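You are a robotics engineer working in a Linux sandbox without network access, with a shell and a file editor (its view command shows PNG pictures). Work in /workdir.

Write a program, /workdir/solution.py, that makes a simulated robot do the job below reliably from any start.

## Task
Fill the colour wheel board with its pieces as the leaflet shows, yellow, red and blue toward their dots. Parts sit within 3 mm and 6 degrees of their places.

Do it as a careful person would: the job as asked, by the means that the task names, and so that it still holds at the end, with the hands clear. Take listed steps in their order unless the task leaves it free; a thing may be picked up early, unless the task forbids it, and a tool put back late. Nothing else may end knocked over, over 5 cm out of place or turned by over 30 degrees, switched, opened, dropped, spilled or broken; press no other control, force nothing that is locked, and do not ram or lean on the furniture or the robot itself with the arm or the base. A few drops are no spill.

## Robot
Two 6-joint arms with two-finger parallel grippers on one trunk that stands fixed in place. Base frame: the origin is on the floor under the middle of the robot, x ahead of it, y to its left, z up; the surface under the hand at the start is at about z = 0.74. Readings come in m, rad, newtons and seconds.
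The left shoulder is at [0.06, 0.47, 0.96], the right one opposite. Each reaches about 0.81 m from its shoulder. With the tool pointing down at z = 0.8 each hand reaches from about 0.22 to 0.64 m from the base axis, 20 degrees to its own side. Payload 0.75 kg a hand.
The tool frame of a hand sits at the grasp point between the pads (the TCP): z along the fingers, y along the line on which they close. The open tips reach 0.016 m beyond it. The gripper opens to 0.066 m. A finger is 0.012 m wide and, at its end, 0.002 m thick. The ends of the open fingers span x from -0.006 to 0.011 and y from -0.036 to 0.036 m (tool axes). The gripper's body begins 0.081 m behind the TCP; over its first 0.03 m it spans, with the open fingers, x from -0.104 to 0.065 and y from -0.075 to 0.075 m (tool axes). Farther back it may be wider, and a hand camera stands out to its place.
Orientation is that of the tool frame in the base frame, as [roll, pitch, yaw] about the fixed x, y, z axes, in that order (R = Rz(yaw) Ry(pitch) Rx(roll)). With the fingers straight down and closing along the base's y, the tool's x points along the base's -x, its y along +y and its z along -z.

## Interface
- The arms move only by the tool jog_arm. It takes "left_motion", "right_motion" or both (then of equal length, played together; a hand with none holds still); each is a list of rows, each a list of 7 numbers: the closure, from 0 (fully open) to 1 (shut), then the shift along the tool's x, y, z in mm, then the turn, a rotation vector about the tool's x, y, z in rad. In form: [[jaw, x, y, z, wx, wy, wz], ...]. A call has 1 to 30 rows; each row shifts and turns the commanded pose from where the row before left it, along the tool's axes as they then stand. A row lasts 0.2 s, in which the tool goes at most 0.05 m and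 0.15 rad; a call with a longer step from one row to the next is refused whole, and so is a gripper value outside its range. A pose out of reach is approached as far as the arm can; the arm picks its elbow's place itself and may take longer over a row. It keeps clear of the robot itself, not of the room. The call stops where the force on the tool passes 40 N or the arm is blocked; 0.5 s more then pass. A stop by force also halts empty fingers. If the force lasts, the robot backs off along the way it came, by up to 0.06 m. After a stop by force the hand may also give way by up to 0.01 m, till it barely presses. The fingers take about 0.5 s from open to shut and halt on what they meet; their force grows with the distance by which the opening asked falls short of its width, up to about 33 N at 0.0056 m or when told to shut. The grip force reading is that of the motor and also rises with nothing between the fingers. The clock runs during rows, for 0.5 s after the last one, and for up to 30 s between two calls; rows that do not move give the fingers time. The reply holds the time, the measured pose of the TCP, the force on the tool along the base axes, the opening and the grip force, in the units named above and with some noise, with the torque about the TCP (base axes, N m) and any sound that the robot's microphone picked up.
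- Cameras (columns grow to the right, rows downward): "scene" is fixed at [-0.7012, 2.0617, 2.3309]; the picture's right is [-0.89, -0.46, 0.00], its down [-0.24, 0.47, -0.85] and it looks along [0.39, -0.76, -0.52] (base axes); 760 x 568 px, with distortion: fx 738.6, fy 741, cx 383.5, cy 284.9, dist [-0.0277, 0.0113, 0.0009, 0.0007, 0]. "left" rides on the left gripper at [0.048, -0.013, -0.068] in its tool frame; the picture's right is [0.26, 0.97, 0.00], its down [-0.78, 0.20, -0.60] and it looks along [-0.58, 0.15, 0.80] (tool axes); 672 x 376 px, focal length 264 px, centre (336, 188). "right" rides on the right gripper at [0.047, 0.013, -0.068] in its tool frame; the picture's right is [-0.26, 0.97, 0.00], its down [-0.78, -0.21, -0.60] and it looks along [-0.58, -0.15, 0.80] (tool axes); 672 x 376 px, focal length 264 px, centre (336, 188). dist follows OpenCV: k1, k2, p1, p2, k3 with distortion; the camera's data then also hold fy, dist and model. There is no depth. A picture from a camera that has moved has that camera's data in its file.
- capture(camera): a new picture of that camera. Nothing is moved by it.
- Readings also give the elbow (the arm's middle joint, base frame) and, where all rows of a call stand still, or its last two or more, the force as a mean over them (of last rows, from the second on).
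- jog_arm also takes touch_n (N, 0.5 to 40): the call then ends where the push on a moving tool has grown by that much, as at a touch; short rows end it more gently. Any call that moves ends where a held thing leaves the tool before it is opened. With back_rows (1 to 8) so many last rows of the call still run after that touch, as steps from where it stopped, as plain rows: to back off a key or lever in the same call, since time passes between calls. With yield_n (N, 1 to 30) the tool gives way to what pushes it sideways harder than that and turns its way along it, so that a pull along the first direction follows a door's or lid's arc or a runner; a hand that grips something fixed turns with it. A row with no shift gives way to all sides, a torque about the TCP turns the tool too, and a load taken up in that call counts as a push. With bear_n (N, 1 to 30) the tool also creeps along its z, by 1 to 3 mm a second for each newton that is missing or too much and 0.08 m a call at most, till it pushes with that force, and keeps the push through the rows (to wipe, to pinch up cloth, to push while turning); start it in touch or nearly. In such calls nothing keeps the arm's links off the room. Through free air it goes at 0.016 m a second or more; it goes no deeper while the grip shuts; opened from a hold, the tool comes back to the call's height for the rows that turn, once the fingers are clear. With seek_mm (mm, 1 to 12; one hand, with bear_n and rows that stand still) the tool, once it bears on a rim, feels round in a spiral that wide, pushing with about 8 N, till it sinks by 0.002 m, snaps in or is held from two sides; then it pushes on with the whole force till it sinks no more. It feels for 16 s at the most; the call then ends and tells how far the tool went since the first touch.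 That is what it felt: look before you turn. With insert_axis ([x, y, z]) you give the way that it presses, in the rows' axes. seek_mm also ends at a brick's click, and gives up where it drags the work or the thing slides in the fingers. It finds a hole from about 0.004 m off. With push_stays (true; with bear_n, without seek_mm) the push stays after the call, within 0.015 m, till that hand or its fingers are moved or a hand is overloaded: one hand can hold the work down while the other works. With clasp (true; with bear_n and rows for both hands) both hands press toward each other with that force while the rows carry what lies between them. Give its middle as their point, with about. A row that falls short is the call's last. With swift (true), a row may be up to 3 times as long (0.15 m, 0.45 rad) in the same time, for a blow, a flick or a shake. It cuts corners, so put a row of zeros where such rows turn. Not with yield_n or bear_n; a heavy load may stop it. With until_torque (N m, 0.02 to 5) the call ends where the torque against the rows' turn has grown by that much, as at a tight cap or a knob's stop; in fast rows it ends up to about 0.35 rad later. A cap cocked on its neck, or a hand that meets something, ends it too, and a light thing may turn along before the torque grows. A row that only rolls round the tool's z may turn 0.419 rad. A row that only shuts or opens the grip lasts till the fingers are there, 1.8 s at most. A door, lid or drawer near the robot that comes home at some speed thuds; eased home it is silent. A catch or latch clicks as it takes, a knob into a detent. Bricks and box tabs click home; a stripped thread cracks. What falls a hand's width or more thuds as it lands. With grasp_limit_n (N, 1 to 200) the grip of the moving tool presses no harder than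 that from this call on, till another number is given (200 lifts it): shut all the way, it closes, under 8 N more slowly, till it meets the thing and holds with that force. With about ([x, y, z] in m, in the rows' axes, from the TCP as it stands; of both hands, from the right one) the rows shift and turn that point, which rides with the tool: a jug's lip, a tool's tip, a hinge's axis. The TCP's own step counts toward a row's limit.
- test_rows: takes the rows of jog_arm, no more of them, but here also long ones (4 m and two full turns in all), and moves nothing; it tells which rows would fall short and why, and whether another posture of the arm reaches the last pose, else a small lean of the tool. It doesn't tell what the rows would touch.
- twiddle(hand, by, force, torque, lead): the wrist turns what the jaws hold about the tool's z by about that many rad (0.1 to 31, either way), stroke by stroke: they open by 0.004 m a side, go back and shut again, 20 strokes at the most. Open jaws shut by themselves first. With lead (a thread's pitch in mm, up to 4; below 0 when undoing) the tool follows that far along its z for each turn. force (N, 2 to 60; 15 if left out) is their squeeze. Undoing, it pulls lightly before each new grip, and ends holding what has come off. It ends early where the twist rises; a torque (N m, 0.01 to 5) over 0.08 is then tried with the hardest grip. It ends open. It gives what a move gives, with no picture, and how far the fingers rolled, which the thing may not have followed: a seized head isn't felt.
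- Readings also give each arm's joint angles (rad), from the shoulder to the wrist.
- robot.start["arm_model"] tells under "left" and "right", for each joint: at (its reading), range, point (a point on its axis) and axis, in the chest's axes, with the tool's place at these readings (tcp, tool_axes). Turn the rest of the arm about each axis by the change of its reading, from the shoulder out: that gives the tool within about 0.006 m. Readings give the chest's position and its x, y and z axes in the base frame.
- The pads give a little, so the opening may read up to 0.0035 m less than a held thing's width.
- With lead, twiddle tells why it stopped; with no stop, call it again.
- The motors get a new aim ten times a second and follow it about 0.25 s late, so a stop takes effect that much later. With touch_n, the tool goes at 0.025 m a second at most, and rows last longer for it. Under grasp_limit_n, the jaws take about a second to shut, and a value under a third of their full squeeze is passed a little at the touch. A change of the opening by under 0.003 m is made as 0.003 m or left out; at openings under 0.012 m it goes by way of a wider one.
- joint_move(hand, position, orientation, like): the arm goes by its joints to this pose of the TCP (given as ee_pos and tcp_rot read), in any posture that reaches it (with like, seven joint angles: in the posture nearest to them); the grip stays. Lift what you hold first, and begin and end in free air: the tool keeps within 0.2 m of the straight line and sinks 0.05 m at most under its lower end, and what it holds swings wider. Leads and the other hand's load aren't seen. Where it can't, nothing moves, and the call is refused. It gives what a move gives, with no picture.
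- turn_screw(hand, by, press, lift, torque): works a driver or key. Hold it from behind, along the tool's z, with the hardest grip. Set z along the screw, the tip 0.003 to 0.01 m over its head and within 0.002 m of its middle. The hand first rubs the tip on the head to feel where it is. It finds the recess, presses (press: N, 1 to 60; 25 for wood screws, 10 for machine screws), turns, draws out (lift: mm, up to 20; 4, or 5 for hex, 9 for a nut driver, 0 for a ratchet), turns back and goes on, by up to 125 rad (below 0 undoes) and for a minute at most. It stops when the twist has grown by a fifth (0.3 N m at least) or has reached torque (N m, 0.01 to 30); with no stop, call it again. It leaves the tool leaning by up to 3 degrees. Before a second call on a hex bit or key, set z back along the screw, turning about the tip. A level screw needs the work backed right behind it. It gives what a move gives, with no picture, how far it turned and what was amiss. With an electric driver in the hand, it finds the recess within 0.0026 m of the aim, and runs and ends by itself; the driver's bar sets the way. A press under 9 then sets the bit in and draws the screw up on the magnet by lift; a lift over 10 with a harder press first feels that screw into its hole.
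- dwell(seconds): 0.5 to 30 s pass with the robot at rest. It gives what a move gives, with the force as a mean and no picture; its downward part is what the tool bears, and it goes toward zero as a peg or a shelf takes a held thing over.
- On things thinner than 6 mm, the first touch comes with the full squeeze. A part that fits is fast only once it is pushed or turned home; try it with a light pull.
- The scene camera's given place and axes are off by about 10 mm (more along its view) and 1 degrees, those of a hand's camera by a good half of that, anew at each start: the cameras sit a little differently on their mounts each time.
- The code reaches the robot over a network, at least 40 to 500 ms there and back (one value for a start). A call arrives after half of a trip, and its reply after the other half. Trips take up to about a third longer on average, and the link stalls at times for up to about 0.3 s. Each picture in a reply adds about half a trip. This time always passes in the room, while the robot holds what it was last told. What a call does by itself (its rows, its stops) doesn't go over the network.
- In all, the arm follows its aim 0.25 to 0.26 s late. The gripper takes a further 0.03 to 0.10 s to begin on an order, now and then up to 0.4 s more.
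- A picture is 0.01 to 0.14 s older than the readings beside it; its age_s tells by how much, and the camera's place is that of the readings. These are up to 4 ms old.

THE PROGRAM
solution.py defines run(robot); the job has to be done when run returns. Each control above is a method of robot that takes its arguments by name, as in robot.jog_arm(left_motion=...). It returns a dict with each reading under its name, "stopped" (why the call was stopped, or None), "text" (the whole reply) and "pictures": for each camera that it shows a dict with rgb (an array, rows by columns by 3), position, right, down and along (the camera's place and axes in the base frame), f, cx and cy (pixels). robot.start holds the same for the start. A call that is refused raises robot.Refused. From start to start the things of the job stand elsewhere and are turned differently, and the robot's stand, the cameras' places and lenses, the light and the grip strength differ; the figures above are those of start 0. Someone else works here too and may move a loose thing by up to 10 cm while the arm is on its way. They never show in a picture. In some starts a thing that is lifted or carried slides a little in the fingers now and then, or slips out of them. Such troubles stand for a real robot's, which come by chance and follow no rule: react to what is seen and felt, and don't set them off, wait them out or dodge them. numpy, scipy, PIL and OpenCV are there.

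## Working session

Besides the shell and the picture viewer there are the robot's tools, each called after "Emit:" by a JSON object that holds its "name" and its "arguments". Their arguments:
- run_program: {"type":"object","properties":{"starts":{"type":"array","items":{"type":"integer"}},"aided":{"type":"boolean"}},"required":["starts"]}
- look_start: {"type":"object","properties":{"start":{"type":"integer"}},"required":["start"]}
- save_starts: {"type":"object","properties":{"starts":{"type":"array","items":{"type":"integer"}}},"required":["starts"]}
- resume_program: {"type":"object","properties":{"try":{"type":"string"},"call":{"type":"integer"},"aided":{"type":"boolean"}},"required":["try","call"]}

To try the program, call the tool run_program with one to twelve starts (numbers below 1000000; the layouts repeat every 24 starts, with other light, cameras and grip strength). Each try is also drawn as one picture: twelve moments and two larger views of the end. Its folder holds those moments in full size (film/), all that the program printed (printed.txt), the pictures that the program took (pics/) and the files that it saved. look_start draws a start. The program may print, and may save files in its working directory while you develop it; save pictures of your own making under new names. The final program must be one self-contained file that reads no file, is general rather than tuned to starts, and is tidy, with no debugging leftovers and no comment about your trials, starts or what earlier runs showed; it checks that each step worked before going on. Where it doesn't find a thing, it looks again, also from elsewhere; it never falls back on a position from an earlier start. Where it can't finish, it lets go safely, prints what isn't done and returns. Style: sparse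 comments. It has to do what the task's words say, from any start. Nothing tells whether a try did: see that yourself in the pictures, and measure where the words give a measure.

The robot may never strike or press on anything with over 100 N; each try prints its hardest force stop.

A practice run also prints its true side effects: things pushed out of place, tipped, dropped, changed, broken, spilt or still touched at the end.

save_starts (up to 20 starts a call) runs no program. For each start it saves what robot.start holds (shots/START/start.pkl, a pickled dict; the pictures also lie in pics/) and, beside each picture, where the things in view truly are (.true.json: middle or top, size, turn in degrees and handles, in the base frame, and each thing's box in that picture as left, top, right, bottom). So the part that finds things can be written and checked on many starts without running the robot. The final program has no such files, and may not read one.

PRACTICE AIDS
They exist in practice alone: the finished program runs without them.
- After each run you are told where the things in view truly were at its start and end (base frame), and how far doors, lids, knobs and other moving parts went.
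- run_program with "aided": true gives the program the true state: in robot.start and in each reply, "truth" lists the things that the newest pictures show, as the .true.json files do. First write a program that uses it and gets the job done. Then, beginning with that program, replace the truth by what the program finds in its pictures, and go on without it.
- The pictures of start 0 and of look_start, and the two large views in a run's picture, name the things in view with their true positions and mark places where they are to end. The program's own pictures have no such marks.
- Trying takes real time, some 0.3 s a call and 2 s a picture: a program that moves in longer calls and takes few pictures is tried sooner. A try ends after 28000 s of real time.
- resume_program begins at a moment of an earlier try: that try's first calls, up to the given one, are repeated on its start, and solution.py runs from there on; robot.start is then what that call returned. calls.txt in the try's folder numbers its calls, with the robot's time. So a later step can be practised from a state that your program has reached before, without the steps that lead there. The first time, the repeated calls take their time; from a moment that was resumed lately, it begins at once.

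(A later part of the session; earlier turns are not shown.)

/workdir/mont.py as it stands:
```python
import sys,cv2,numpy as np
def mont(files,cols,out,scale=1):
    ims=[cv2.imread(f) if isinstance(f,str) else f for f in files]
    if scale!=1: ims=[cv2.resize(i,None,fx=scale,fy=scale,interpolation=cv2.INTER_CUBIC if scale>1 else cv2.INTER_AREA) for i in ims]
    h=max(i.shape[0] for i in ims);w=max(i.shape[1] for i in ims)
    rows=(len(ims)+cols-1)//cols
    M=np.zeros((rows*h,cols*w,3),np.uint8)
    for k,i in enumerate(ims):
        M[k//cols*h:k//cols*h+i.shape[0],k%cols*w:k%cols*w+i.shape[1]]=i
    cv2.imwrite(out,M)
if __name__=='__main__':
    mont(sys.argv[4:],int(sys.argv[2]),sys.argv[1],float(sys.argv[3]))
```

View /workdir/v/a.png

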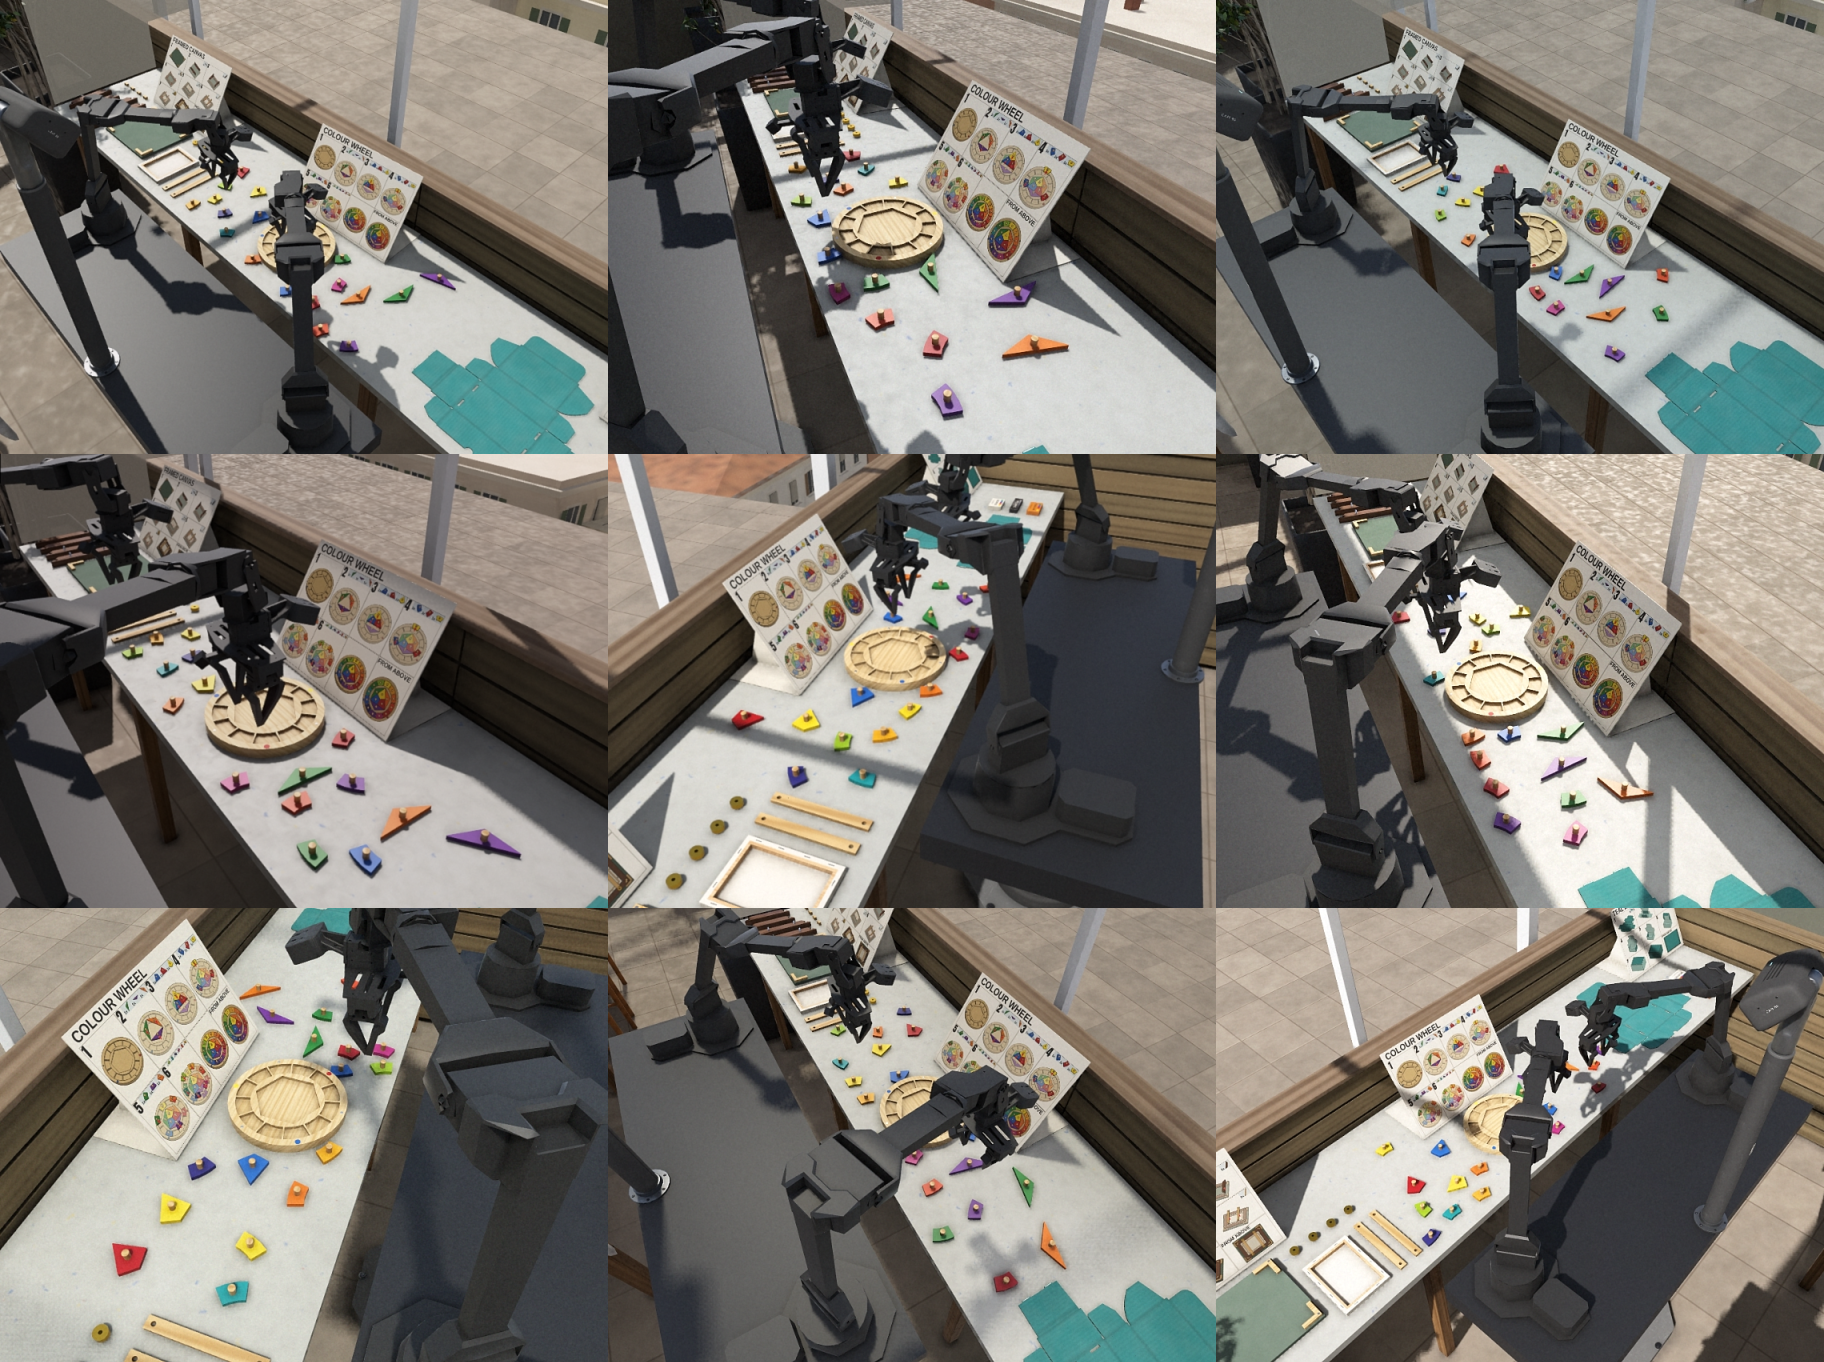

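View /workdir/v/c.png

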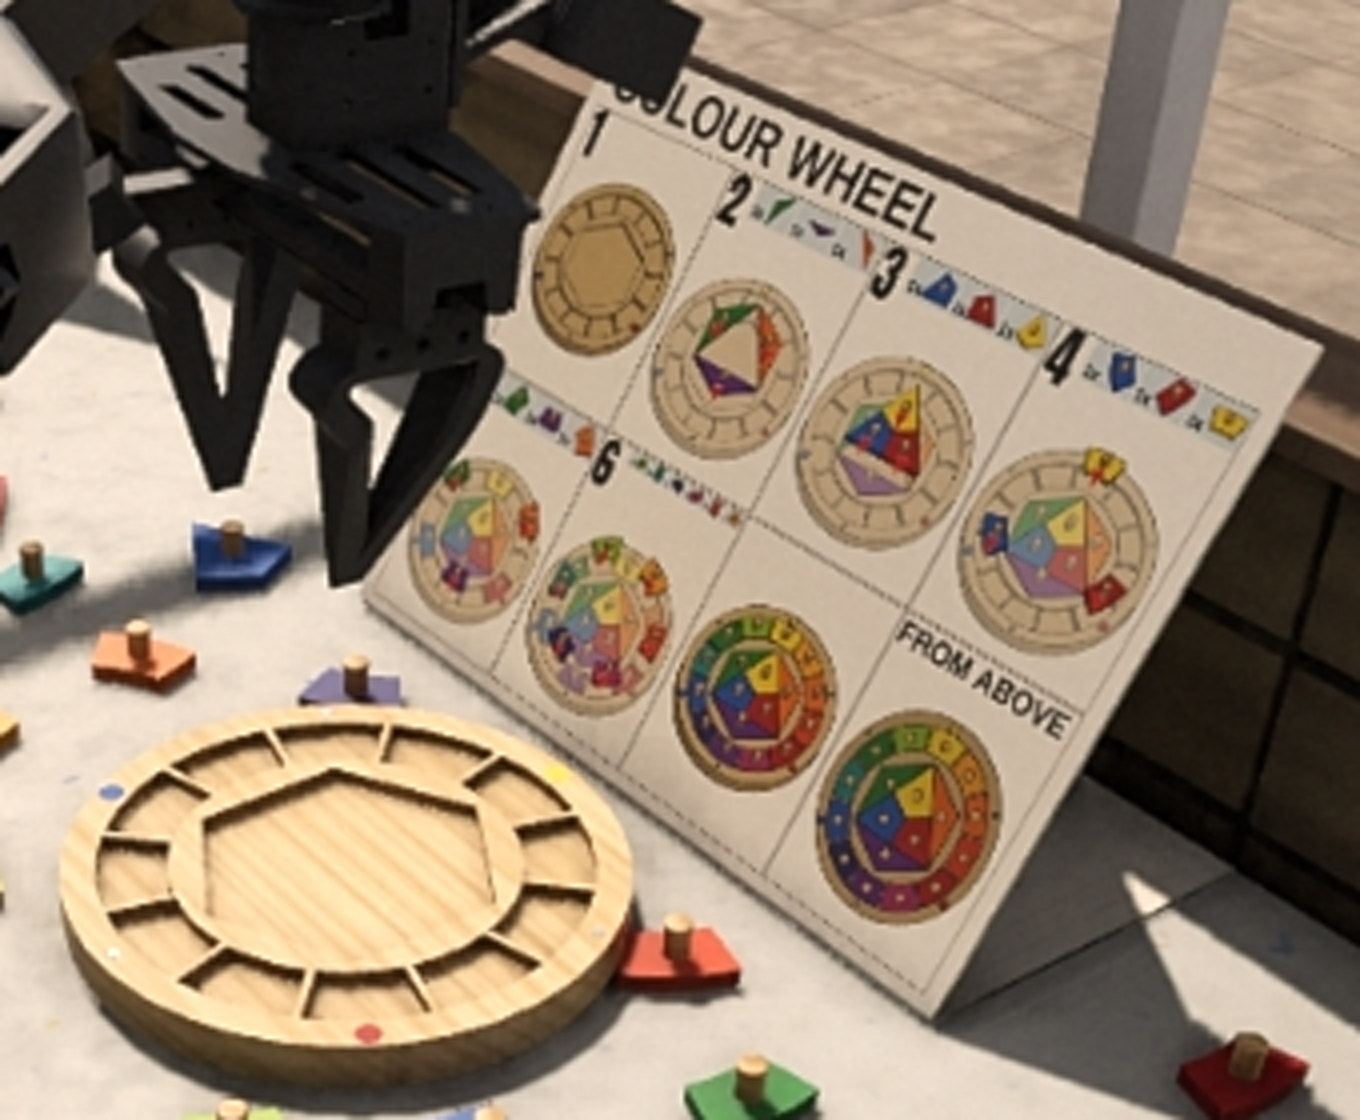

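Emit:
{"name": "look_start", "arguments": {"start": 5}}

```text
time: 0.0
left_ee_pos: [0.4079, 0.2232, 0.995]
left_tcp_rot: [3.134, -0.007, 3.14]
left_contact_force: [-0.5, -1.1, -0.1]
left_wrist_torque: [-0.01, 0.05, 0.03]
left_grip_width: 0.0661
left_grasp_force: 0.0
left_joint angles: [0.618, 0.248, 0.0, 1.461, -0.002, 1.443, 0.616]
left_elbow: [0.1671, 0.3939, 1.2361]
right_ee_pos: [0.32, -0.1512, 1.0312]
right_tcp_rot: [-3.133, -0.007, -3.14]
right_contact_force: [0.3, -0.3, 0.2]
right_wrist_torque: [0.0, -0.02, 0.05]
right_grip_width: 0.0661
right_grasp_force: 0.1
right_joint angles: [0.887, 0.185, 0.0, 1.428, 0.0, 1.539, 0.883]
right_elbow: [0.132, -0.3818, 1.244]
chest position: [-0.0, -0.0001, 0.9599]
chest axes: [[1.0, 0.0, 0.0], [0.0, 1.0, 0.0], [0.0, 0.0, 1.0]]
pictures: runs/003_start5/pics/000_scene.png, runs/003_start5/pics/000_right.png, runs/003_start5/pics/000_left.png
```

View /workdir/runs/003_start5/pics/000_scene.png

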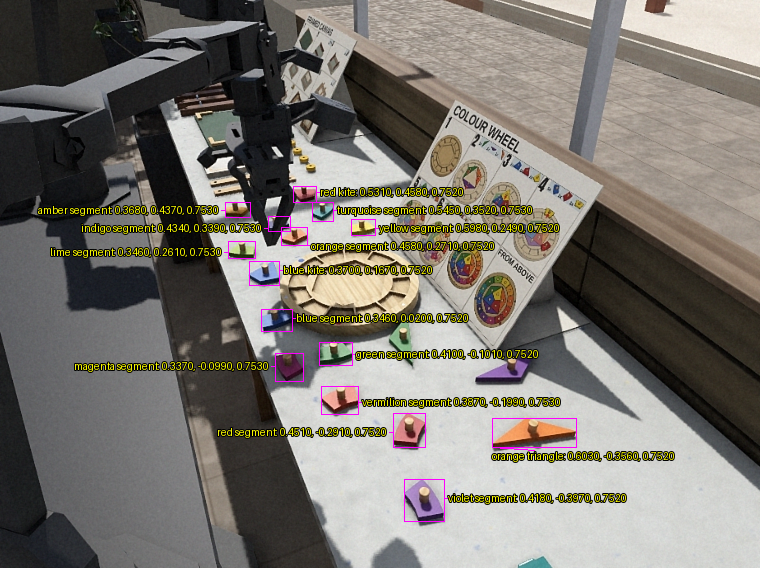

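```bash
cd /workdir; python3 - <<'E'
import json,pickle,numpy as np
N={}
for s in range(24):
    T={}
    for c in ['scene','left','right']:
        for t in json.load(open(f'shots/{s}/pics/000_{c}.true.json'))['things']: T[t['name']]=t
    for n,t in T.items(): N.setdefault(n,[]).append(t['centre'][:2]+[t['yaw']])
for n,v in N.items():
    v=np.array(v); print(n,len(v),v.min(0),v.max(0), 'left' ,(v[:,1]>0).sum())
E
ls runs runs/*
```

```text
yellow segment 24 [ 3.40e-01  2.30e-02 -1.58e+02] [  0.696   0.479 176.   ] left 24
amber segment 24 [ 2.52e-01  2.40e-02 -1.74e+02] [  0.65    0.461 177.   ] left 24
orange segment 24 [ 3.04e-01 -1.37e-01 -1.71e+02] [  0.679   0.461 155.   ] left 23
vermilion segment 24 [   0.286   -0.532 -176.   ] [7.55e-01 5.80e-02 1.71e+02] left 1
red segment 24 [   0.288   -0.558 -122.   ] [ 7.25e-01 -2.40e-02  1.80e+02] left 0
magenta segment 24 [   0.295   -0.461 -174.   ] [ 5.75e-01 -1.60e-02  1.76e+02] left 0
violet segment 24 [   0.245   -0.557 -178.   ] [ 6.63e-01 -4.50e-02  1.45e+02] left 0
indigo segment 24 [ 2.83e-01  8.00e-02 -1.80e+02] [  0.699   0.494 175.   ] left 24
blue segment 24 [   0.287   -0.46  -180.   ] [6.91e-01 2.00e-02 1.75e+02] left 1
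turquoise segment 23 [ 2.24e-01  9.20e-02 -1.64e+02] [  0.545   0.49  133.   ] left 23
green segment 23 [   0.312   -0.567 -161.   ] [ 6.79e-01 -8.20e-02  1.77e+02] left 0
lime segment 24 [   0.281   -0.179 -170.   ] [  0.607   0.494 162.   ] left 21
yellow kite 24 [ 3.58e-01  6.60e-02 -1.65e+02] [  0.735   0.37  170.   ] left 24
red kite 24 [ 3.59e-01  1.52e-01 -1.73e+02] [  0.729   0.49  177.   ] left 24
blue kite 23 [ 3.08e-01  3.50e-02 -1.79e+02] [  0.646   0.437 180.   ] left 23
orange triangle 24 [   0.391   -0.543 -178.   ] [ 7.08e-01 -6.80e-02  1.74e+02] left 0
violet triangle 3 [  0.306  -0.422 -48.   ] [  0.665  -0.293 114.   ] left 0
runs:
003_start5

runs/003_start5:
pics
```

```bash
cd /workdir; cat > solution.py <<'E'
import numpy as np, pickle, time
from scipy.spatial.transform import Rotation as Rot
LOG=[]
def Rm(rpy): return Rot.from_euler('xyz',rpy).as_matrix()
def down(yaw,pitch=0): return Rot.from_euler('z',yaw).as_matrix()@Rot.from_euler('y',pitch).as_matrix()@np.diag([-1.,1,-1])
def run(robot):
    S={'r':robot.start}
    def rec(tag,r):
        S['r']=r; LOG.append((tag,{k:v for k,v in r.items() if k!='text'}))
        return r
    def pose(h): return np.array(S['r'][h+'_ee_pos']),Rm(S['r'][h+'_tcp_rot'])
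    def go(h,p,R,jaw=0,tag='go'):
        p0,R0=pose(h)
        rv=Rot.from_matrix(R0.T@R).as_rotvec()
        n=int(max(1,np.ceil(np.linalg.norm(p-p0)/0.035),np.ceil(np.linalg.norm(rv)/0.14)))
        rows=[];Rk=R0
        for k in range(n):
            rows.append([jaw,*(Rk.T@(p-p0)/n*1000),*(rv/n)]); Rk=Rk@Rot.from_rotvec(rv/n).as_matrix()
        t=time.time()
        r=rec(tag,robot.jog_arm(**{h+'_motion':[[float(x) for x in w] for w in rows]}))
        p1,R1=pose(h)
        print(tag,h,n,np.round(p,4),'err',np.round((p1-p)*1000,1),np.round(np.degrees(Rot.from_matrix(R1@R.T).as_rotvec()),2),r['stopped'],list(r.get('pictures',{})),r['time'],round(time.time()-t,2))
        return r
    def cap(h):
        r=robot.capture(camera=h); LOG.append(('cap',dict(r))); return r
    rec('start',robot.start)
    r=go('left',np.array([0.35,0.25,1.0]),down(0)); print(r['text'])
    r=go('right',np.array([0.47,-0.12,0.95]),down(0))
    r=cap('right'); print(r['text'], r.keys())
    go('right',np.array([0.50,-0.12,0.92]),down(0)); cap('right')
    go('right',np.array([0.50,-0.12,0.92]),down(0)); 
    go('right',np.array([0.50,-0.12,0.92]),down(0)); 
    for k in range(3):
        r=rec('zero',robot.jog_arm(right_motion=[[0,0,0,0,0,0,0]])); print('zero',r['right_ee_pos'],r['right_tcp_rot'],r['right_contact_force'])
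    for ax in range(3):
      for sgn in (1,-1):
        for k in range(6):
            row=[0]*7; row[1+ax]=sgn*1.0
            r=rec('step',robot.jog_arm(right_motion=[row])); print('step',ax,sgn,r['right_ee_pos'],r['right_tcp_rot'],r['right_contact_force'],r['right_joint angles'],r['time'])
    go('right',np.array([0.50,-0.12,0.86]),down(0),1); cap('right')
    go('right',np.array([0.47,-0.10,0.82]),down(0),0.8); cap('right')
    go('right',np.array([0.47,-0.10,0.95]),down(0,-0.5),0); cap('right')
    go('right',np.array([0.55,-0.12,0.95]),down(0,-0.5),0); cap('right')
    go('right',np.array([0.45,-0.12,0.95]),down(0,0.4),0); cap('right')
    go('right',np.array([0.45,-0.12,0.95]),down(1.57,0),0); cap('right')
    pickle.dump(LOG,open('log.pkl','wb'))
E
```

```text
(no output)
```

Emit:
{"name": "run_program", "arguments": {"starts": [0], "aided": true}}

```text
start 0: the program ran to its end; ended at 62 s after 58 calls; force stops 0; side effects: none; picture: runs/004_start0/film.png
truly, at the start (base frame, m): yellow segment middle [0.341, 0.282, 0.752], turned 23.0 degrees; amber segment middle [0.29, 0.178, 0.753], turned 89.0 degrees; orange segment middle [0.425, 0.08, 0.752], turned 87.0 degrees; vermilion segment middle [0.315, -0.532, 0.753], turned 128.0 degrees; red segment middle [0.633, -0.383, 0.752], turned 105.0 degrees; magenta segment middle [0.339, -0.263, 0.753], turned -25.0 degrees; violet segment middle [0.281, -0.434, 0.752], turned 145.0 degrees; indigo segment middle [0.316, 0.343, 0.753], turned 170.0 degrees; blue segment middle [0.428, -0.258, 0.752], turned -168.0 degrees; turquoise segment middle [0.413, 0.196, 0.753], turned -111.0 degrees; green segment middle [0.462, -0.567, 0.752], turned -51.0 degrees; lime segment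 middle [0.331, 0.029, 0.753], turned 31.0 degrees; yellow kite middle [0.519, 0.2, 0.752], turned -87.0 degrees; red kite middle [0.476, 0.3, 0.752], turned 103.0 degrees; blue kite middle [0.506, 0.057, 0.752], turned -137.0 degrees; orange triangle middle [0.519, -0.424, 0.752], turned 4.0 degrees
truly, at the end (base frame, m): yellow segment middle [0.341, 0.282, 0.752], turned 23.0 degrees; amber segment middle [0.29, 0.178, 0.753], turned 89.0 degrees; orange segment middle [0.425, 0.08, 0.752], turned 87.0 degrees; vermilion segment middle [0.315, -0.532, 0.753], turned 128.0 degrees; magenta segment middle [0.339, -0.263, 0.753], turned -25.0 degrees; violet segment middle [0.281, -0.434, 0.752], turned 145.0 degrees; indigo segment middle [0.316, 0.343, 0.753], turned 170.0 degrees; blue segment middle [0.428, -0.258, 0.752], turned -168.0 degrees; turquoise segment middle [0.413, 0.196, 0.753], turned -111.0 degrees; green segment middle [0.462, -0.567, 0.752], turned -51.0 degrees; lime segment middle [0.331, 0.029, 0.753], turned 31.0 degrees; yellow kite middle [0.519, 0.2, 0.752], turned -87.0 degrees; red kite middle [0.476, 0.3, 0.752], turned 103.0 degrees; blue kite middle [0.506, 0.057, 0.752], turned -137.0 degrees; violet triangle middle [0.402, -0.368, 0.752], turned -96.0 degrees; green triangle middle [0.508, -0.269, 0.752], turned 76.0 degrees
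0.691, 0.005, 1.6, 0.674] 33.0
step 1 -1 [0.4996, -0.1173, 0.9127] [-3.135, -0.016, -3.141] [12.4, 10.5, 3.8] [0.674, 0.866, 0.0, 0.693, 0.005, 1.6, 0.674] 34.0
step 1 -1 [0.4997, -0.1189, 0.9096] [-3.131, -0.019, -3.141] [15.1, 11.6, 2.9] [0.672, 0.866, 0.0, 0.703, 0.005, 1.595, 0.672] 35.1
step 1 -1 [0.4997, -0.119, 0.9097] [-3.131, -0.019, 3.14] [6.1, 5.3, 0.6] [0.672, 0.866, 0.0, 0.703, 0.005, 1.593, 0.672] 36.1
step 2 1 [0.4999, -0.1193, 0.9097] [-3.131, -0.019, -3.141] [9.5, 7.4, 2.2] [0.672, 0.866, 0.0, 0.703, 0.005, 1.593, 0.672] 37.1
step 2 1 [0.5006, -0.1193, 0.9096] [-3.133, -0.018, 3.141] [14.1, 12.5, 4.0] [0.67, 0.866, 0.0, 0.705, 0.005, 1.592, 0.67] 38.1
step 2 1 [0.4998, -0.1199, 0.9059] [-3.129, -0.023, 3.141] [16.1, 13.7, 3.1] [0.67, 0.866, 0.0, 0.716, 0.005, 1.585, 0.67] 39.1
step 2 1 [0.5, -0.1199, 0.9058] [-3.131, -0.021, 3.141] [15.9, 13.9, 3.7] [0.67, 0.866, 0.0, 0.717, 0.005, 1.583, 0.67] 40.1
step 2 1 [0.5001, -0.12, 0.9051] [-3.131, -0.021, 3.14] [14.8, 12.7, 3.6] [0.67, 0.866, 0.0, 0.719, 0.005, 1.58, 0.67] 41.2
step 2 1 [0.5004, -0.1203, 0.9036] [-3.131, -0.021, 3.141] [16.0, 12.6, 2.4] [0.67, 0.866, 0.0, 0.724, 0.005, 1.574, 0.67] 42.2
step 2 -1 [0.5004, -0.1204, 0.9035] [-3.131, -0.021, 3.141] [12.4, 10.3, 2.1] [0.67, 0.866, 0.0, 0.726, 0.005, 1.574, 0.67] 43.2
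step 2 -1 [0.5003, -0.1205, 0.9036] [-3.131, -0.021, 3.14] [8.1, 7.0, 0.5] [0.67, 0.866, 0.0, 0.726, 0.005, 1.574, 0.67] 44.2
step 2 -1 [0.5003, -0.1205, 0.9037] [-3.131, -0.021, 3.14] [2.4, 1.1, -1.6] [0.67, 0.864, 0.0, 0.728, 0.005, 1.574, 0.67] 45.2
step 2 -1 [0.5003, -0.1206, 0.9061] [-3.131, -0.021, 3.14] [-8.3, -7.0, -5.1] [0.67, 0.864, 0.0, 0.721, 0.005, 1.581, 0.67] 46.2
step 2 -1 [0.5005, -0.1211, 0.9065] [-3.131, -0.021, 3.14] [-11.2, -8.1, -4.4] [0.668, 0.862, 0.0, 0.721, 0.005, 1.583, 0.668] 47.3
step 2 -1 [0.5004, -0.1209, 0.9088] [-3.131, -0.019, 3.14] [-12.2, -9.7, -5.1] [0.668, 0.862, 0.0, 0.714, 0.005, 1.588, 0.668] 48.3
go right 2 [ 0.5  -0.12  0.86] err [-1.  -1.8 -5.8] [-0.43  0.69 -0.09] None [] 49.5 1.51
go right 2 [ 0.47 -0.1   0.82] err [ 0.  -0.5 -1. ] [-0.32  0.11 -0.03] None [] 51.2 1.59
go right 4 [ 0.47 -0.1   0.95] err [-0.3  1.3  0.2] [ 0.28 -0.34 -0.05] None [] 53.3 1.88
go right 3 [ 0.55 -0.12  0.95] err [-1.5 -0.7 18.3] [ 1.13 -0.98  0.14] None [] 55.2 1.9
go right 7 [ 0.45 -0.12  0.95] err [13.9 -0.4 -1.5] [-0.37 -6.82 -0.08] None [] 57.9 1.62
go right 12 [ 0.45 -0.12  0.95] err [  1.3  -0.1 -10.4] [-0.68  0.72 -0.49] None [] 61.5 3.45
```

```bash
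cd /workdir; ls -R runs/004_start0; cat runs/004_start0/printed.txt; head -20 runs/004_start0/calls.txt; python3 mont.py v/a.png 2 1.3 runs/004_start0/pics/*right.png
```

```text
runs/004_start0:
calls.txt
film
film.png
log.pkl
pics
printed.txt
solution.py

runs/004_start0/film:
00_0s.png
01_6s.png
02_12s.png
03_17s.png
04_22s.png
05_27s.png
06_37s.png
07_42s.png
08_47s.png
09_53s.png
10_62s.png
11_62s.png

runs/004_start0/pics:
000_left.json
000_left.png
000_right.json
000_right.png
000_scene.json
000_scene.png
003_right.json
003_right.png
006_right.json
006_right.png
057_right.json
057_right.png
059_right.json
059_right.png
062_right.json
062_right.png
064_right.json
064_right.png
066_right.json
066_right.png
069_right.json
069_right.png
go left 6 [0.35 0.25 1.  ] err [-1.4 -2.5 -6.6] [ 0.21  0.69 -0.32] None [] 1.9 2.37
time: 1.9
left_ee_pos: [0.3486, 0.2475, 0.9934]
left_tcp_rot: [3.138, -0.012, 3.136]
left_contact_force: [10.2, -7.9, 2.1]
left_wrist_torque: [0.11, 0.18, 0.01]
left_grip_width: 0.0659
left_grasp_force: 0.1
left_joint angles: [0.654, 0.047, 0.0, 1.738, 0.003, 1.368, 0.648]
left_elbow: [0.1178, 0.425, 1.257]
right_ee_pos: [0.414, -0.3328, 1.0396]
right_tcp_rot: [-3.138, -0.011, -3.14]
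right_contact_force: [-0.5, 0.2, -0.8]
right_wrist_torque: [0.05, -0.19, -0.02]
right_grip_width: 0.0659
right_grasp_force: 0.1
right_joint angles: [0.37, 0.077, 0.0, 1.545, 0.0, 1.531, 0.367]
right_elbow: [0.137, -0.4398, 1.255]
left joints allow a turn about the tool's z of: [3.665, -2.269]
chest position: [0.0001, 0.0001, 0.9599]
chest axes: [[1.0, 0.0, 0.0], [0.0, 1.0, 0.0], [0.0, 0.0, 1.0]]
go right 7 [ 0.47 -0.12  0.95] err [-3.  -3.2 -1.1] [-0.32 -0.    0.09] None [] 4.3 2.9
taken dict_keys(['stopped', 'text', 'taken', 'truth', 'pictures'])
go right 2 [ 0.5  -0.12  0.92] err [0.4 1.9 1. ] [-0.09 -0.29  0.09] None [] 6.0 1.25
go right 1 [ 0.5  -0.12  0.92] err [2.3 1.5 1.1] [ 0.09 -0.29 -0.02] None [] 7.5 1.18
go right 1 [ 0.5  -0.12  0.92] err [ 0.5  0.1 -2.6] [-0.09  0.4   0.02] None [] 8.5 0.98
zero [0.5003, -0.1201, 0.9169] [-3.14, -0.009, 3.142] [8.9, 8.3, 3.9]
zero [0.5004, -0.1201, 0.9165] [-3.138, -0.009, 3.14] [8.0, 7.0, 2.6]
zero [0.5003, -0.1203, 0.9163] [-3.138, -0.009, 3.14] [7.4, 5.4, 3.1]
step 0 1 [0.4996, -0.1211, 0.9145] [-3.134, -0.014, 3.14] [12.7, 9.6, 5.0] [0.67, 0.846, 0.0, 0.724, 0.003, 1.587, 0.67] 12.6
step 0 1 [0.4995, -0.1211, 0.9143] [-3.134, -0.014, 3.14] [11.1, 9.9, 3.7] [0.67, 0.846, 0.0, 0.724, 0.003, 1.585, 0.67] 13.6
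step 0 1 [0.4983, -0.1218, 0.9107] [-3.131, -0.019, 3.14] [14.1, 11.7, 3.9] [0.67, 0.846, 0.0, 0.735, 0.003, 1.581, 0.67] 14.7
step 0 1 [0.4964, -0.1217, 0.906] [-3.126, -0.026, -3.142] [18.0, 13.4, 2.3] [0.672, 0.848, 0.0, 0.75, 0.003, 1.574, 0.67] 15.7
step 0 1 [0.4949, -0.1214, 0.9039] [-3.124, -0.028, 3.141] [19.7, 15.9, 2.0] [0.674, 0.848, 0.0, 0.757, 0.003, 1.571, 0.672] 16.7
step 0 1 [0.4942, -0.1219, 0.9022] [-3.121, -0.032, -3.141] [20.7, 17.3, 2.1] [0.674, 0.846, 0.0, 0.764, 0.003, 1.569, 0.672] 17.7
step 0 -1 [0.4941, -0.1219, 0.9024] [-3.121, -0.032, -3.141] [12.0, 9.8, -0.5] [0.674, 0.846, 0.0, 0.764, 0.003, 1.569, 0.672] 18.7
step 0 -1 [0.4942, -0.1219, 0.9027] [-3.122, -0.032, -3.141] [1.3, -0.2, -3.0] [0.674, 0.845, 0.0, 0.766, 0.003, 1.567, 0.672] 19.8
step 0 -1 [0.4954, -0.121, 0.9072] [-3.126, -0.025, 3.141] [-9.6, -6.9, -5.9] [0.674, 0.845, 0.0, 0.754, 0.003, 1.573, 0.672] 20.8
step 0 -1 [0.4963, -0.1204, 0.9097] [-3.131, -0.021, 3.141] [-11.9, -8.9, -5.6] [0.674, 0.843, 0.0, 0.745, 0.003, 1.576, 0.672] 21.8
step 0 -1 [0.4982, -0.1202, 0.9136] [-3.136, -0.014, 3.141] [-15.4, -11.4, -4.3] [0.672, 0.843, 0.0, 0.735, 0.005, 1.58, 0.672] 22.8
step 0 -1 [0.4997, -0.12, 0.9166] [-3.14, -0.009, -3.141] [-18.6, -12.3, -5.5] [0.67, 0.843, 0.0, 0.726, 0.005, 1.583, 0.67] 23.8
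step 1 1 [0.5002, -0.1195, 0.9197] [3.14, -0.005, 3.141] [-19.6, -16.3, -4.8] [0.67, 0.843, 0.0, 0.716, 0.005, 1.588, 0.67] 24.9
step 1 1 [0.501, -0.1191, 0.9198] [3.14, -0.005, 3.141] [-19.3, -16.4, -4.6] [0.67, 0.846, 0.0, 0.705, 0.005, 1.592, 0.67] 25.9
step 1 1 [0.501, -0.1189, 0.9199] [3.14, -0.005, 3.141] [-18.7, -14.8, -3.7] [0.67, 0.848, 0.0, 0.705, 0.005, 1.593, 0.67] 26.9
step 1 1 [0.5012, -0.1176, 0.9201] [3.14, -0.005, -3.14] [-19.9, -16.1, -4.7] [0.672, 0.855, 0.0, 0.689, 0.005, 1.6, 0.67] 27.9
step 1 1 [0.5015, -0.1162, 0.9203] [3.14, -0.005, -3.14] [-20.0, -15.9, -5.8] [0.674, 0.862, 0.0, 0.675, 0.005, 1.607, 0.672] 28.9
step 1 1 [0.5016, -0.116, 0.9203] [3.14, -0.005, -3.14] [-15.1, -11.7, -2.8] [0.674, 0.864, 0.0, 0.672, 0.005, 1.609, 0.672] 30.0
step 1 -1 [0.5015, -0.1158, 0.9202] [3.14, -0.005, -3.14] [-10.9, -9.9, -1.5] [0.674, 0.864, 0.0, 0.672, 0.005, 1.609, 0.674] 31.0
step 1 -1 [0.501, -0.116, 0.9179] [-3.14, -0.009, -3.14] [10.2, 7.9, 4.4] [0.674, 0.866, 0.0, 0.677, 0.005, 1.606, 0.674] 32.0
step 1 -1 [0.4997, -0.1171, 0.9131] [-3.135, -0.016, -3.141] [13.2, 10.9, 3.7] [0.674, 0.866, 0.0, 0.691, 0.005, 1.6, 0.674] 33.0
step 1 -1 [0.4996, -0.1173, 0.9127] [-3.135, -0.016, -3.141] [12.4, 10.5, 3.8] [0.674, 0.866, 0.0, 0.693, 0.005, 1.6, 0.674] 34.0
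step 1 -1 [0.4997, -0.1189, 0.9096] [-3.131, -0.019, -3.141] [15.1, 11.6, 2.9] [0.672, 0.866, 0.0, 0.703, 0.005, 1.595, 0.672] 35.1
step 1 -1 [0.4997, -0.119, 0.9097] [-3.131, -0.019, 3.14] [6.1, 5.3, 0.6] [0.672, 0.866, 0.0, 0.703, 0.005, 1.593, 0.672] 36.1
step 2 1 [0.4999, -0.1193, 0.9097] [-3.131, -0.019, -3.141] [9.5, 7.4, 2.2] [0.672, 0.866, 0.0, 0.703, 0.005, 1.593, 0.672] 37.1
step 2 1 [0.5006, -0.1193, 0.9096] [-3.133, -0.018, 3.141] [14.1, 12.5, 4.0] [0.67, 0.866, 0.0, 0.705, 0.005, 1.592, 0.67] 38.1
step 2 1 [0.4998, -0.1199, 0.9059] [-3.129, -0.023, 3.141] [16.1, 13.7, 3.1] [0.67, 0.866, 0.0, 0.716, 0.005, 1.585, 0.67] 39.1
step 2 1 [0.5, -0.1199, 0.9058] [-3.131, -0.021, 3.141] [15.9, 13.9, 3.7] [0.67, 0.866, 0.0, 0.717, 0.005, 1.583, 0.67] 40.1
step 2 1 [0.5001, -0.12, 0.9051] [-3.131, -0.021, 3.14] [14.8, 12.7, 3.6] [0.67, 0.866, 0.0, 0.719, 0.005, 1.58, 0.67] 41.2
step 2 1 [0.5004, -0.1203, 0.9036] [-3.131, -0.021, 3.141] [16.0, 12.6, 2.4] [0.67, 0.866, 0.0, 0.724, 0.005, 1.574, 0.67] 42.2
step 2 -1 [0.5004, -0.1204, 0.9035] [-3.131, -0.021, 3.141] [12.4, 10.3, 2.1] [0.67, 0.866, 0.0, 0.726, 0.005, 1.574, 0.67] 43.2
step 2 -1 [0.5003, -0.1205, 0.9036] [-3.131, -0.021, 3.14] [8.1, 7.0, 0.5] [0.67, 0.866, 0.0, 0.726, 0.005, 1.574, 0.67] 44.2
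step 2 -1 [0.5003, -0.1205, 0.9037] [-3.131, -0.021, 3.14] [2.4, 1.1, -1.6] [0.67, 0.864, 0.0, 0.728, 0.005, 1.574, 0.67] 45.2
step 2 -1 [0.5003, -0.1206, 0.9061] [-3.131, -0.021, 3.14] [-8.3, -7.0, -5.1] [0.67, 0.864, 0.0, 0.721, 0.005, 1.581, 0.67] 46.2
step 2 -1 [0.5005, -0.1211, 0.9065] [-3.131, -0.021, 3.14] [-11.2, -8.1, -4.4] [0.668, 0.862, 0.0, 0.721, 0.005, 1.583, 0.668] 47.3
step 2 -1 [0.5004, -0.1209, 0.9088] [-3.131, -0.019, 3.14] [-12.2, -9.7, -5.1] [0.668, 0.862, 0.0, 0.714, 0.005, 1.588, 0.668] 48.3
go right 2 [ 0.5  -0.12  0.86] err [-1.  -1.8 -5.8] [-0.43  0.69 -0.09] None [] 49.5 1.51
go right 2 [ 0.47 -0.1   0.82] err [ 0.  -0.5 -1. ] [-0.32  0.11 -0.03] None [] 51.2 1.59
go right 4 [ 0.47 -0.1   0.95] err [-0.3  1.3  0.2] [ 0.28 -0.34 -0.05] None [] 53.3 1.88
go right 3 [ 0.55 -0.12  0.95] err [-1.5 -0.7 18.3] [ 1.13 -0.98  0.14] None [] 55.2 1.9
go right 7 [ 0.45 -0.12  0.95] err [13.9 -0.4 -1.5] [-0.37 -6.82 -0.08] None [] 57.9 1.62
go right 12 [ 0.45 -0.12  0.95] err [  1.3  -0.1 -10.4] [-0.68  0.72 -0.49] None [] 61.5 3.45
1 1.9 s jog_arm
2 4.3 s jog_arm
3 4.6 s capture
4 6.0 s jog_arm
5 6.3 s capture
6 7.5 s jog_arm
7 8.5 s jog_arm
8 9.6 s jog_arm
9 10.6 s jog_arm
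10 11.6 s jog_arm
11 12.6 s jog_arm
12 13.6 s jog_arm
13 14.7 s jog_arm
14 15.7 s jog_arm
15 16.7 s jog_arm
16 17.7 s jog_arm
17 18.7 s jog_arm
18 19.8 s jog_arm
19 20.8 s jog_arm
20 21.8 s jog_arm
```

View /workdir/v/a.png

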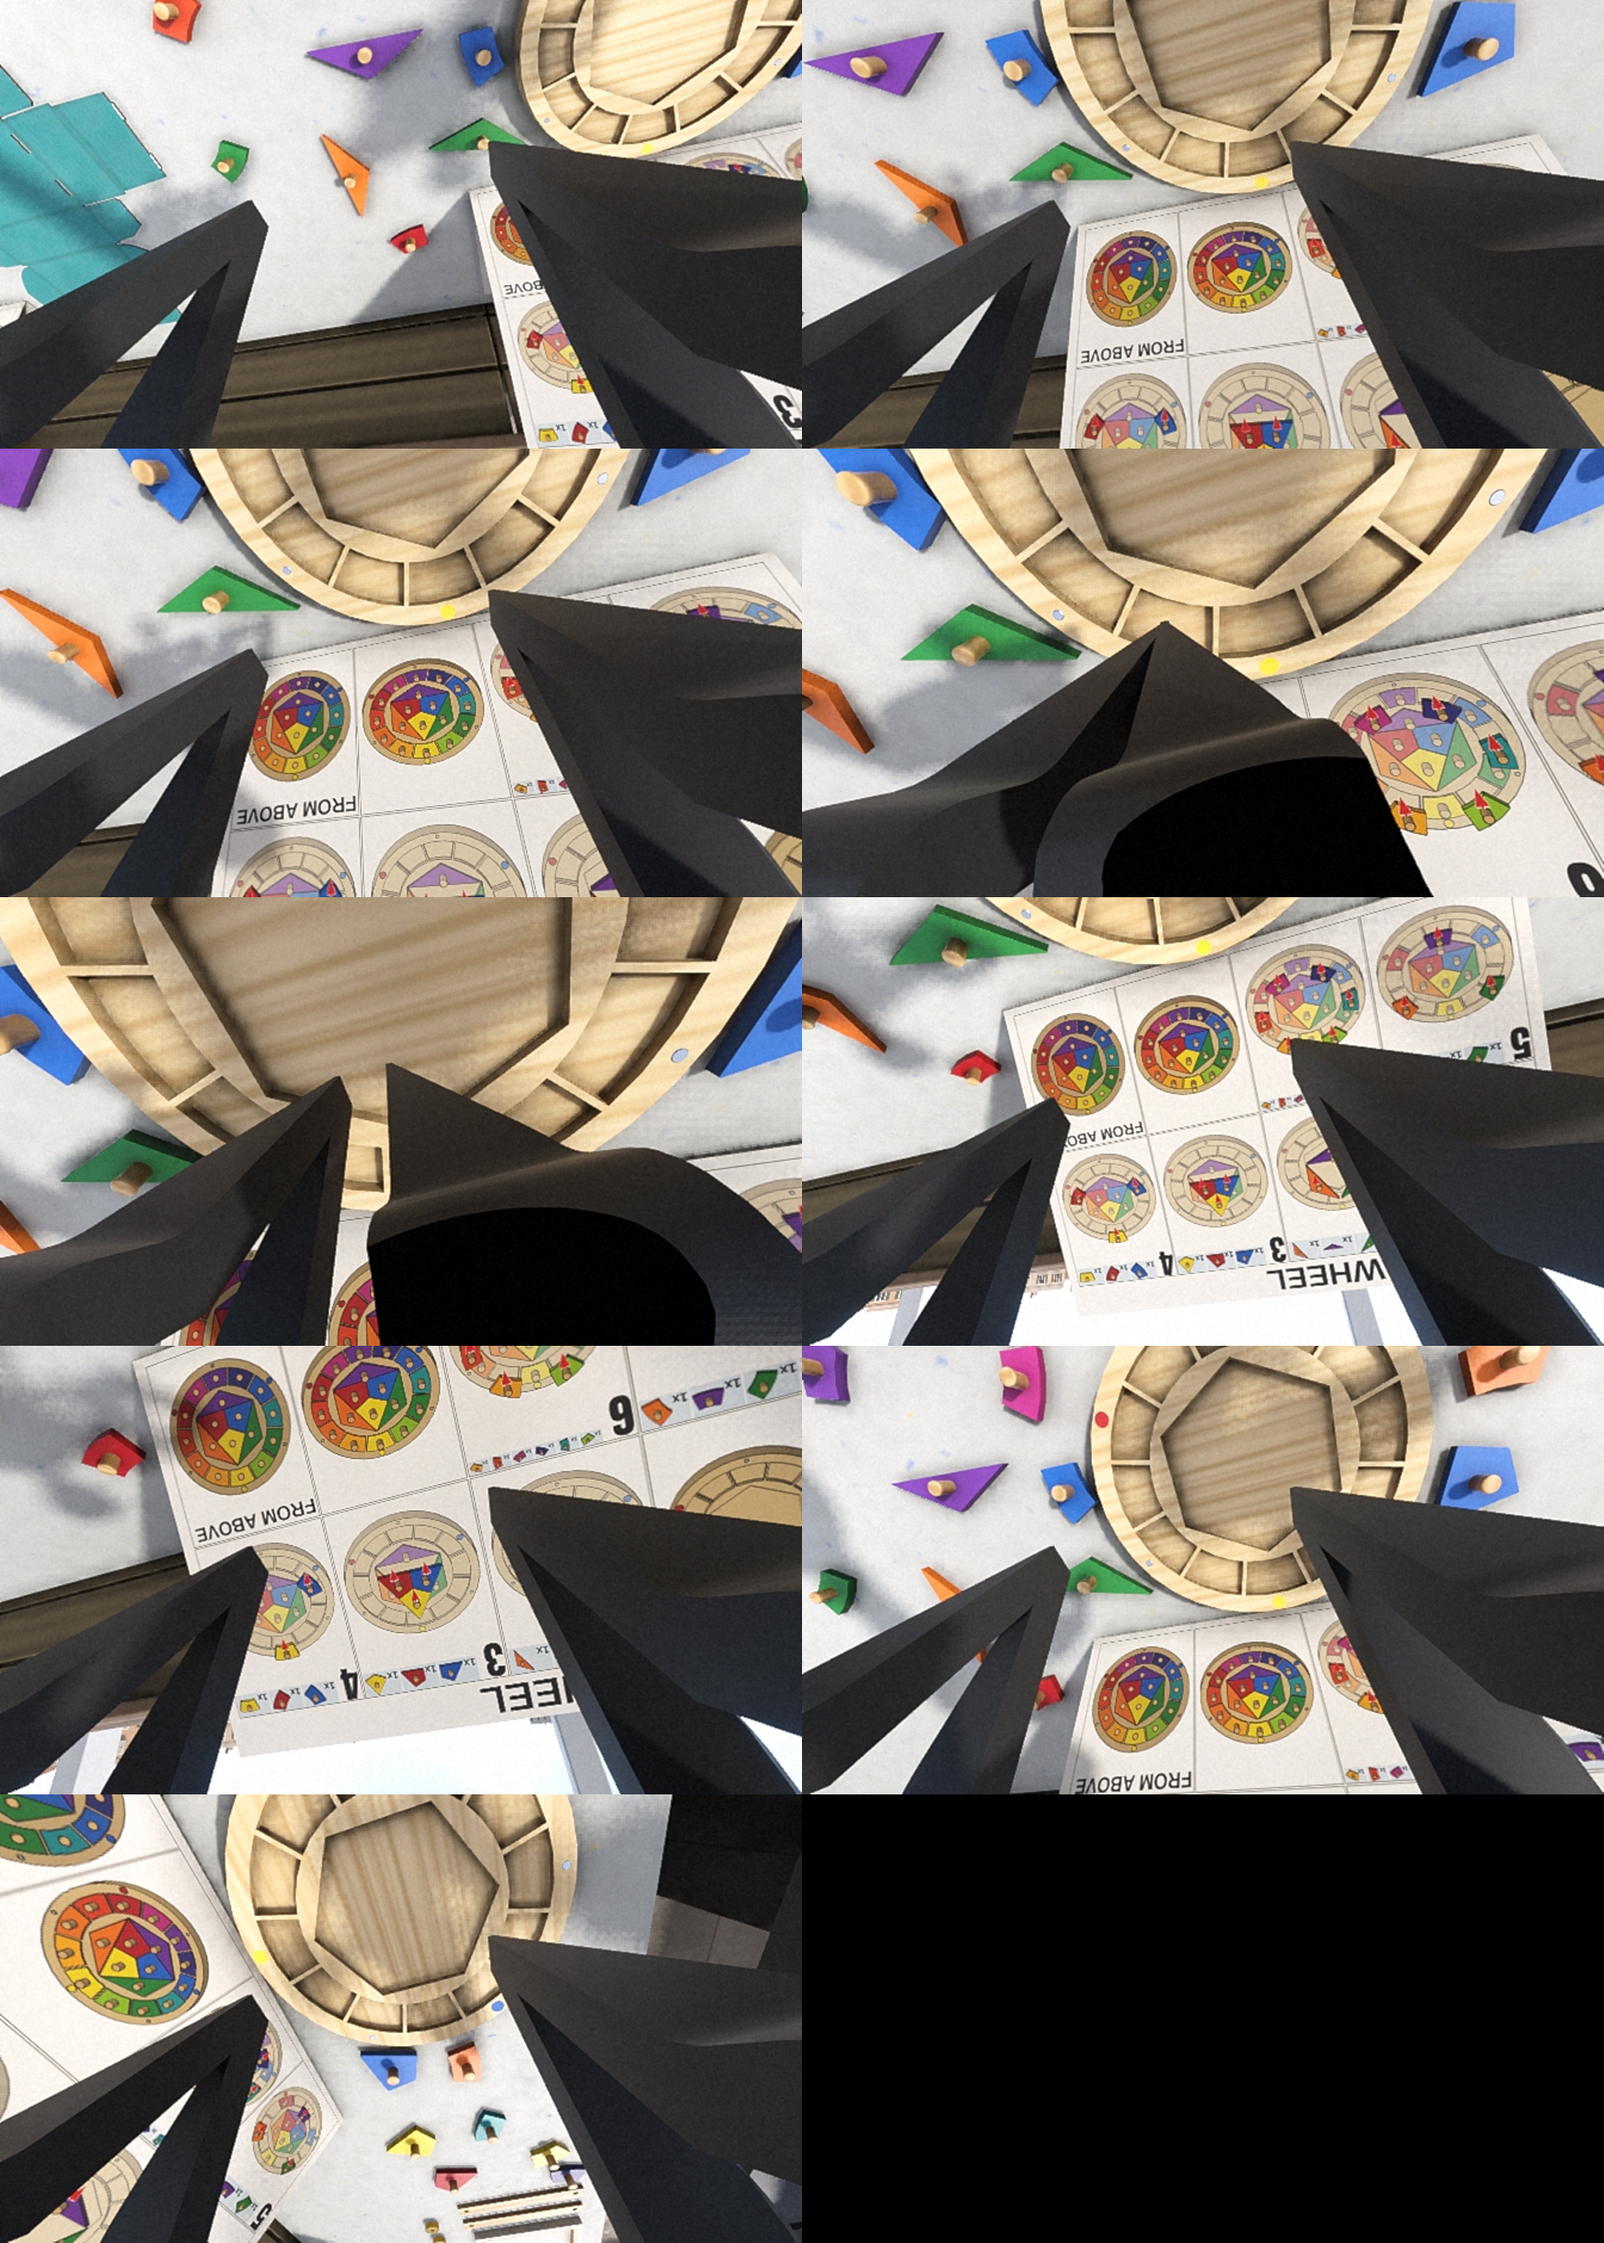

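```bash
cd /workdir; python3 mont.py v/a.png 1 2.5 runs/004_start0/pics/{057,059}_right.png; python3 mont.py v/b.png 1 2.5 runs/004_start0/pics/{066,069}_right.png
```

```text
(no output)
```

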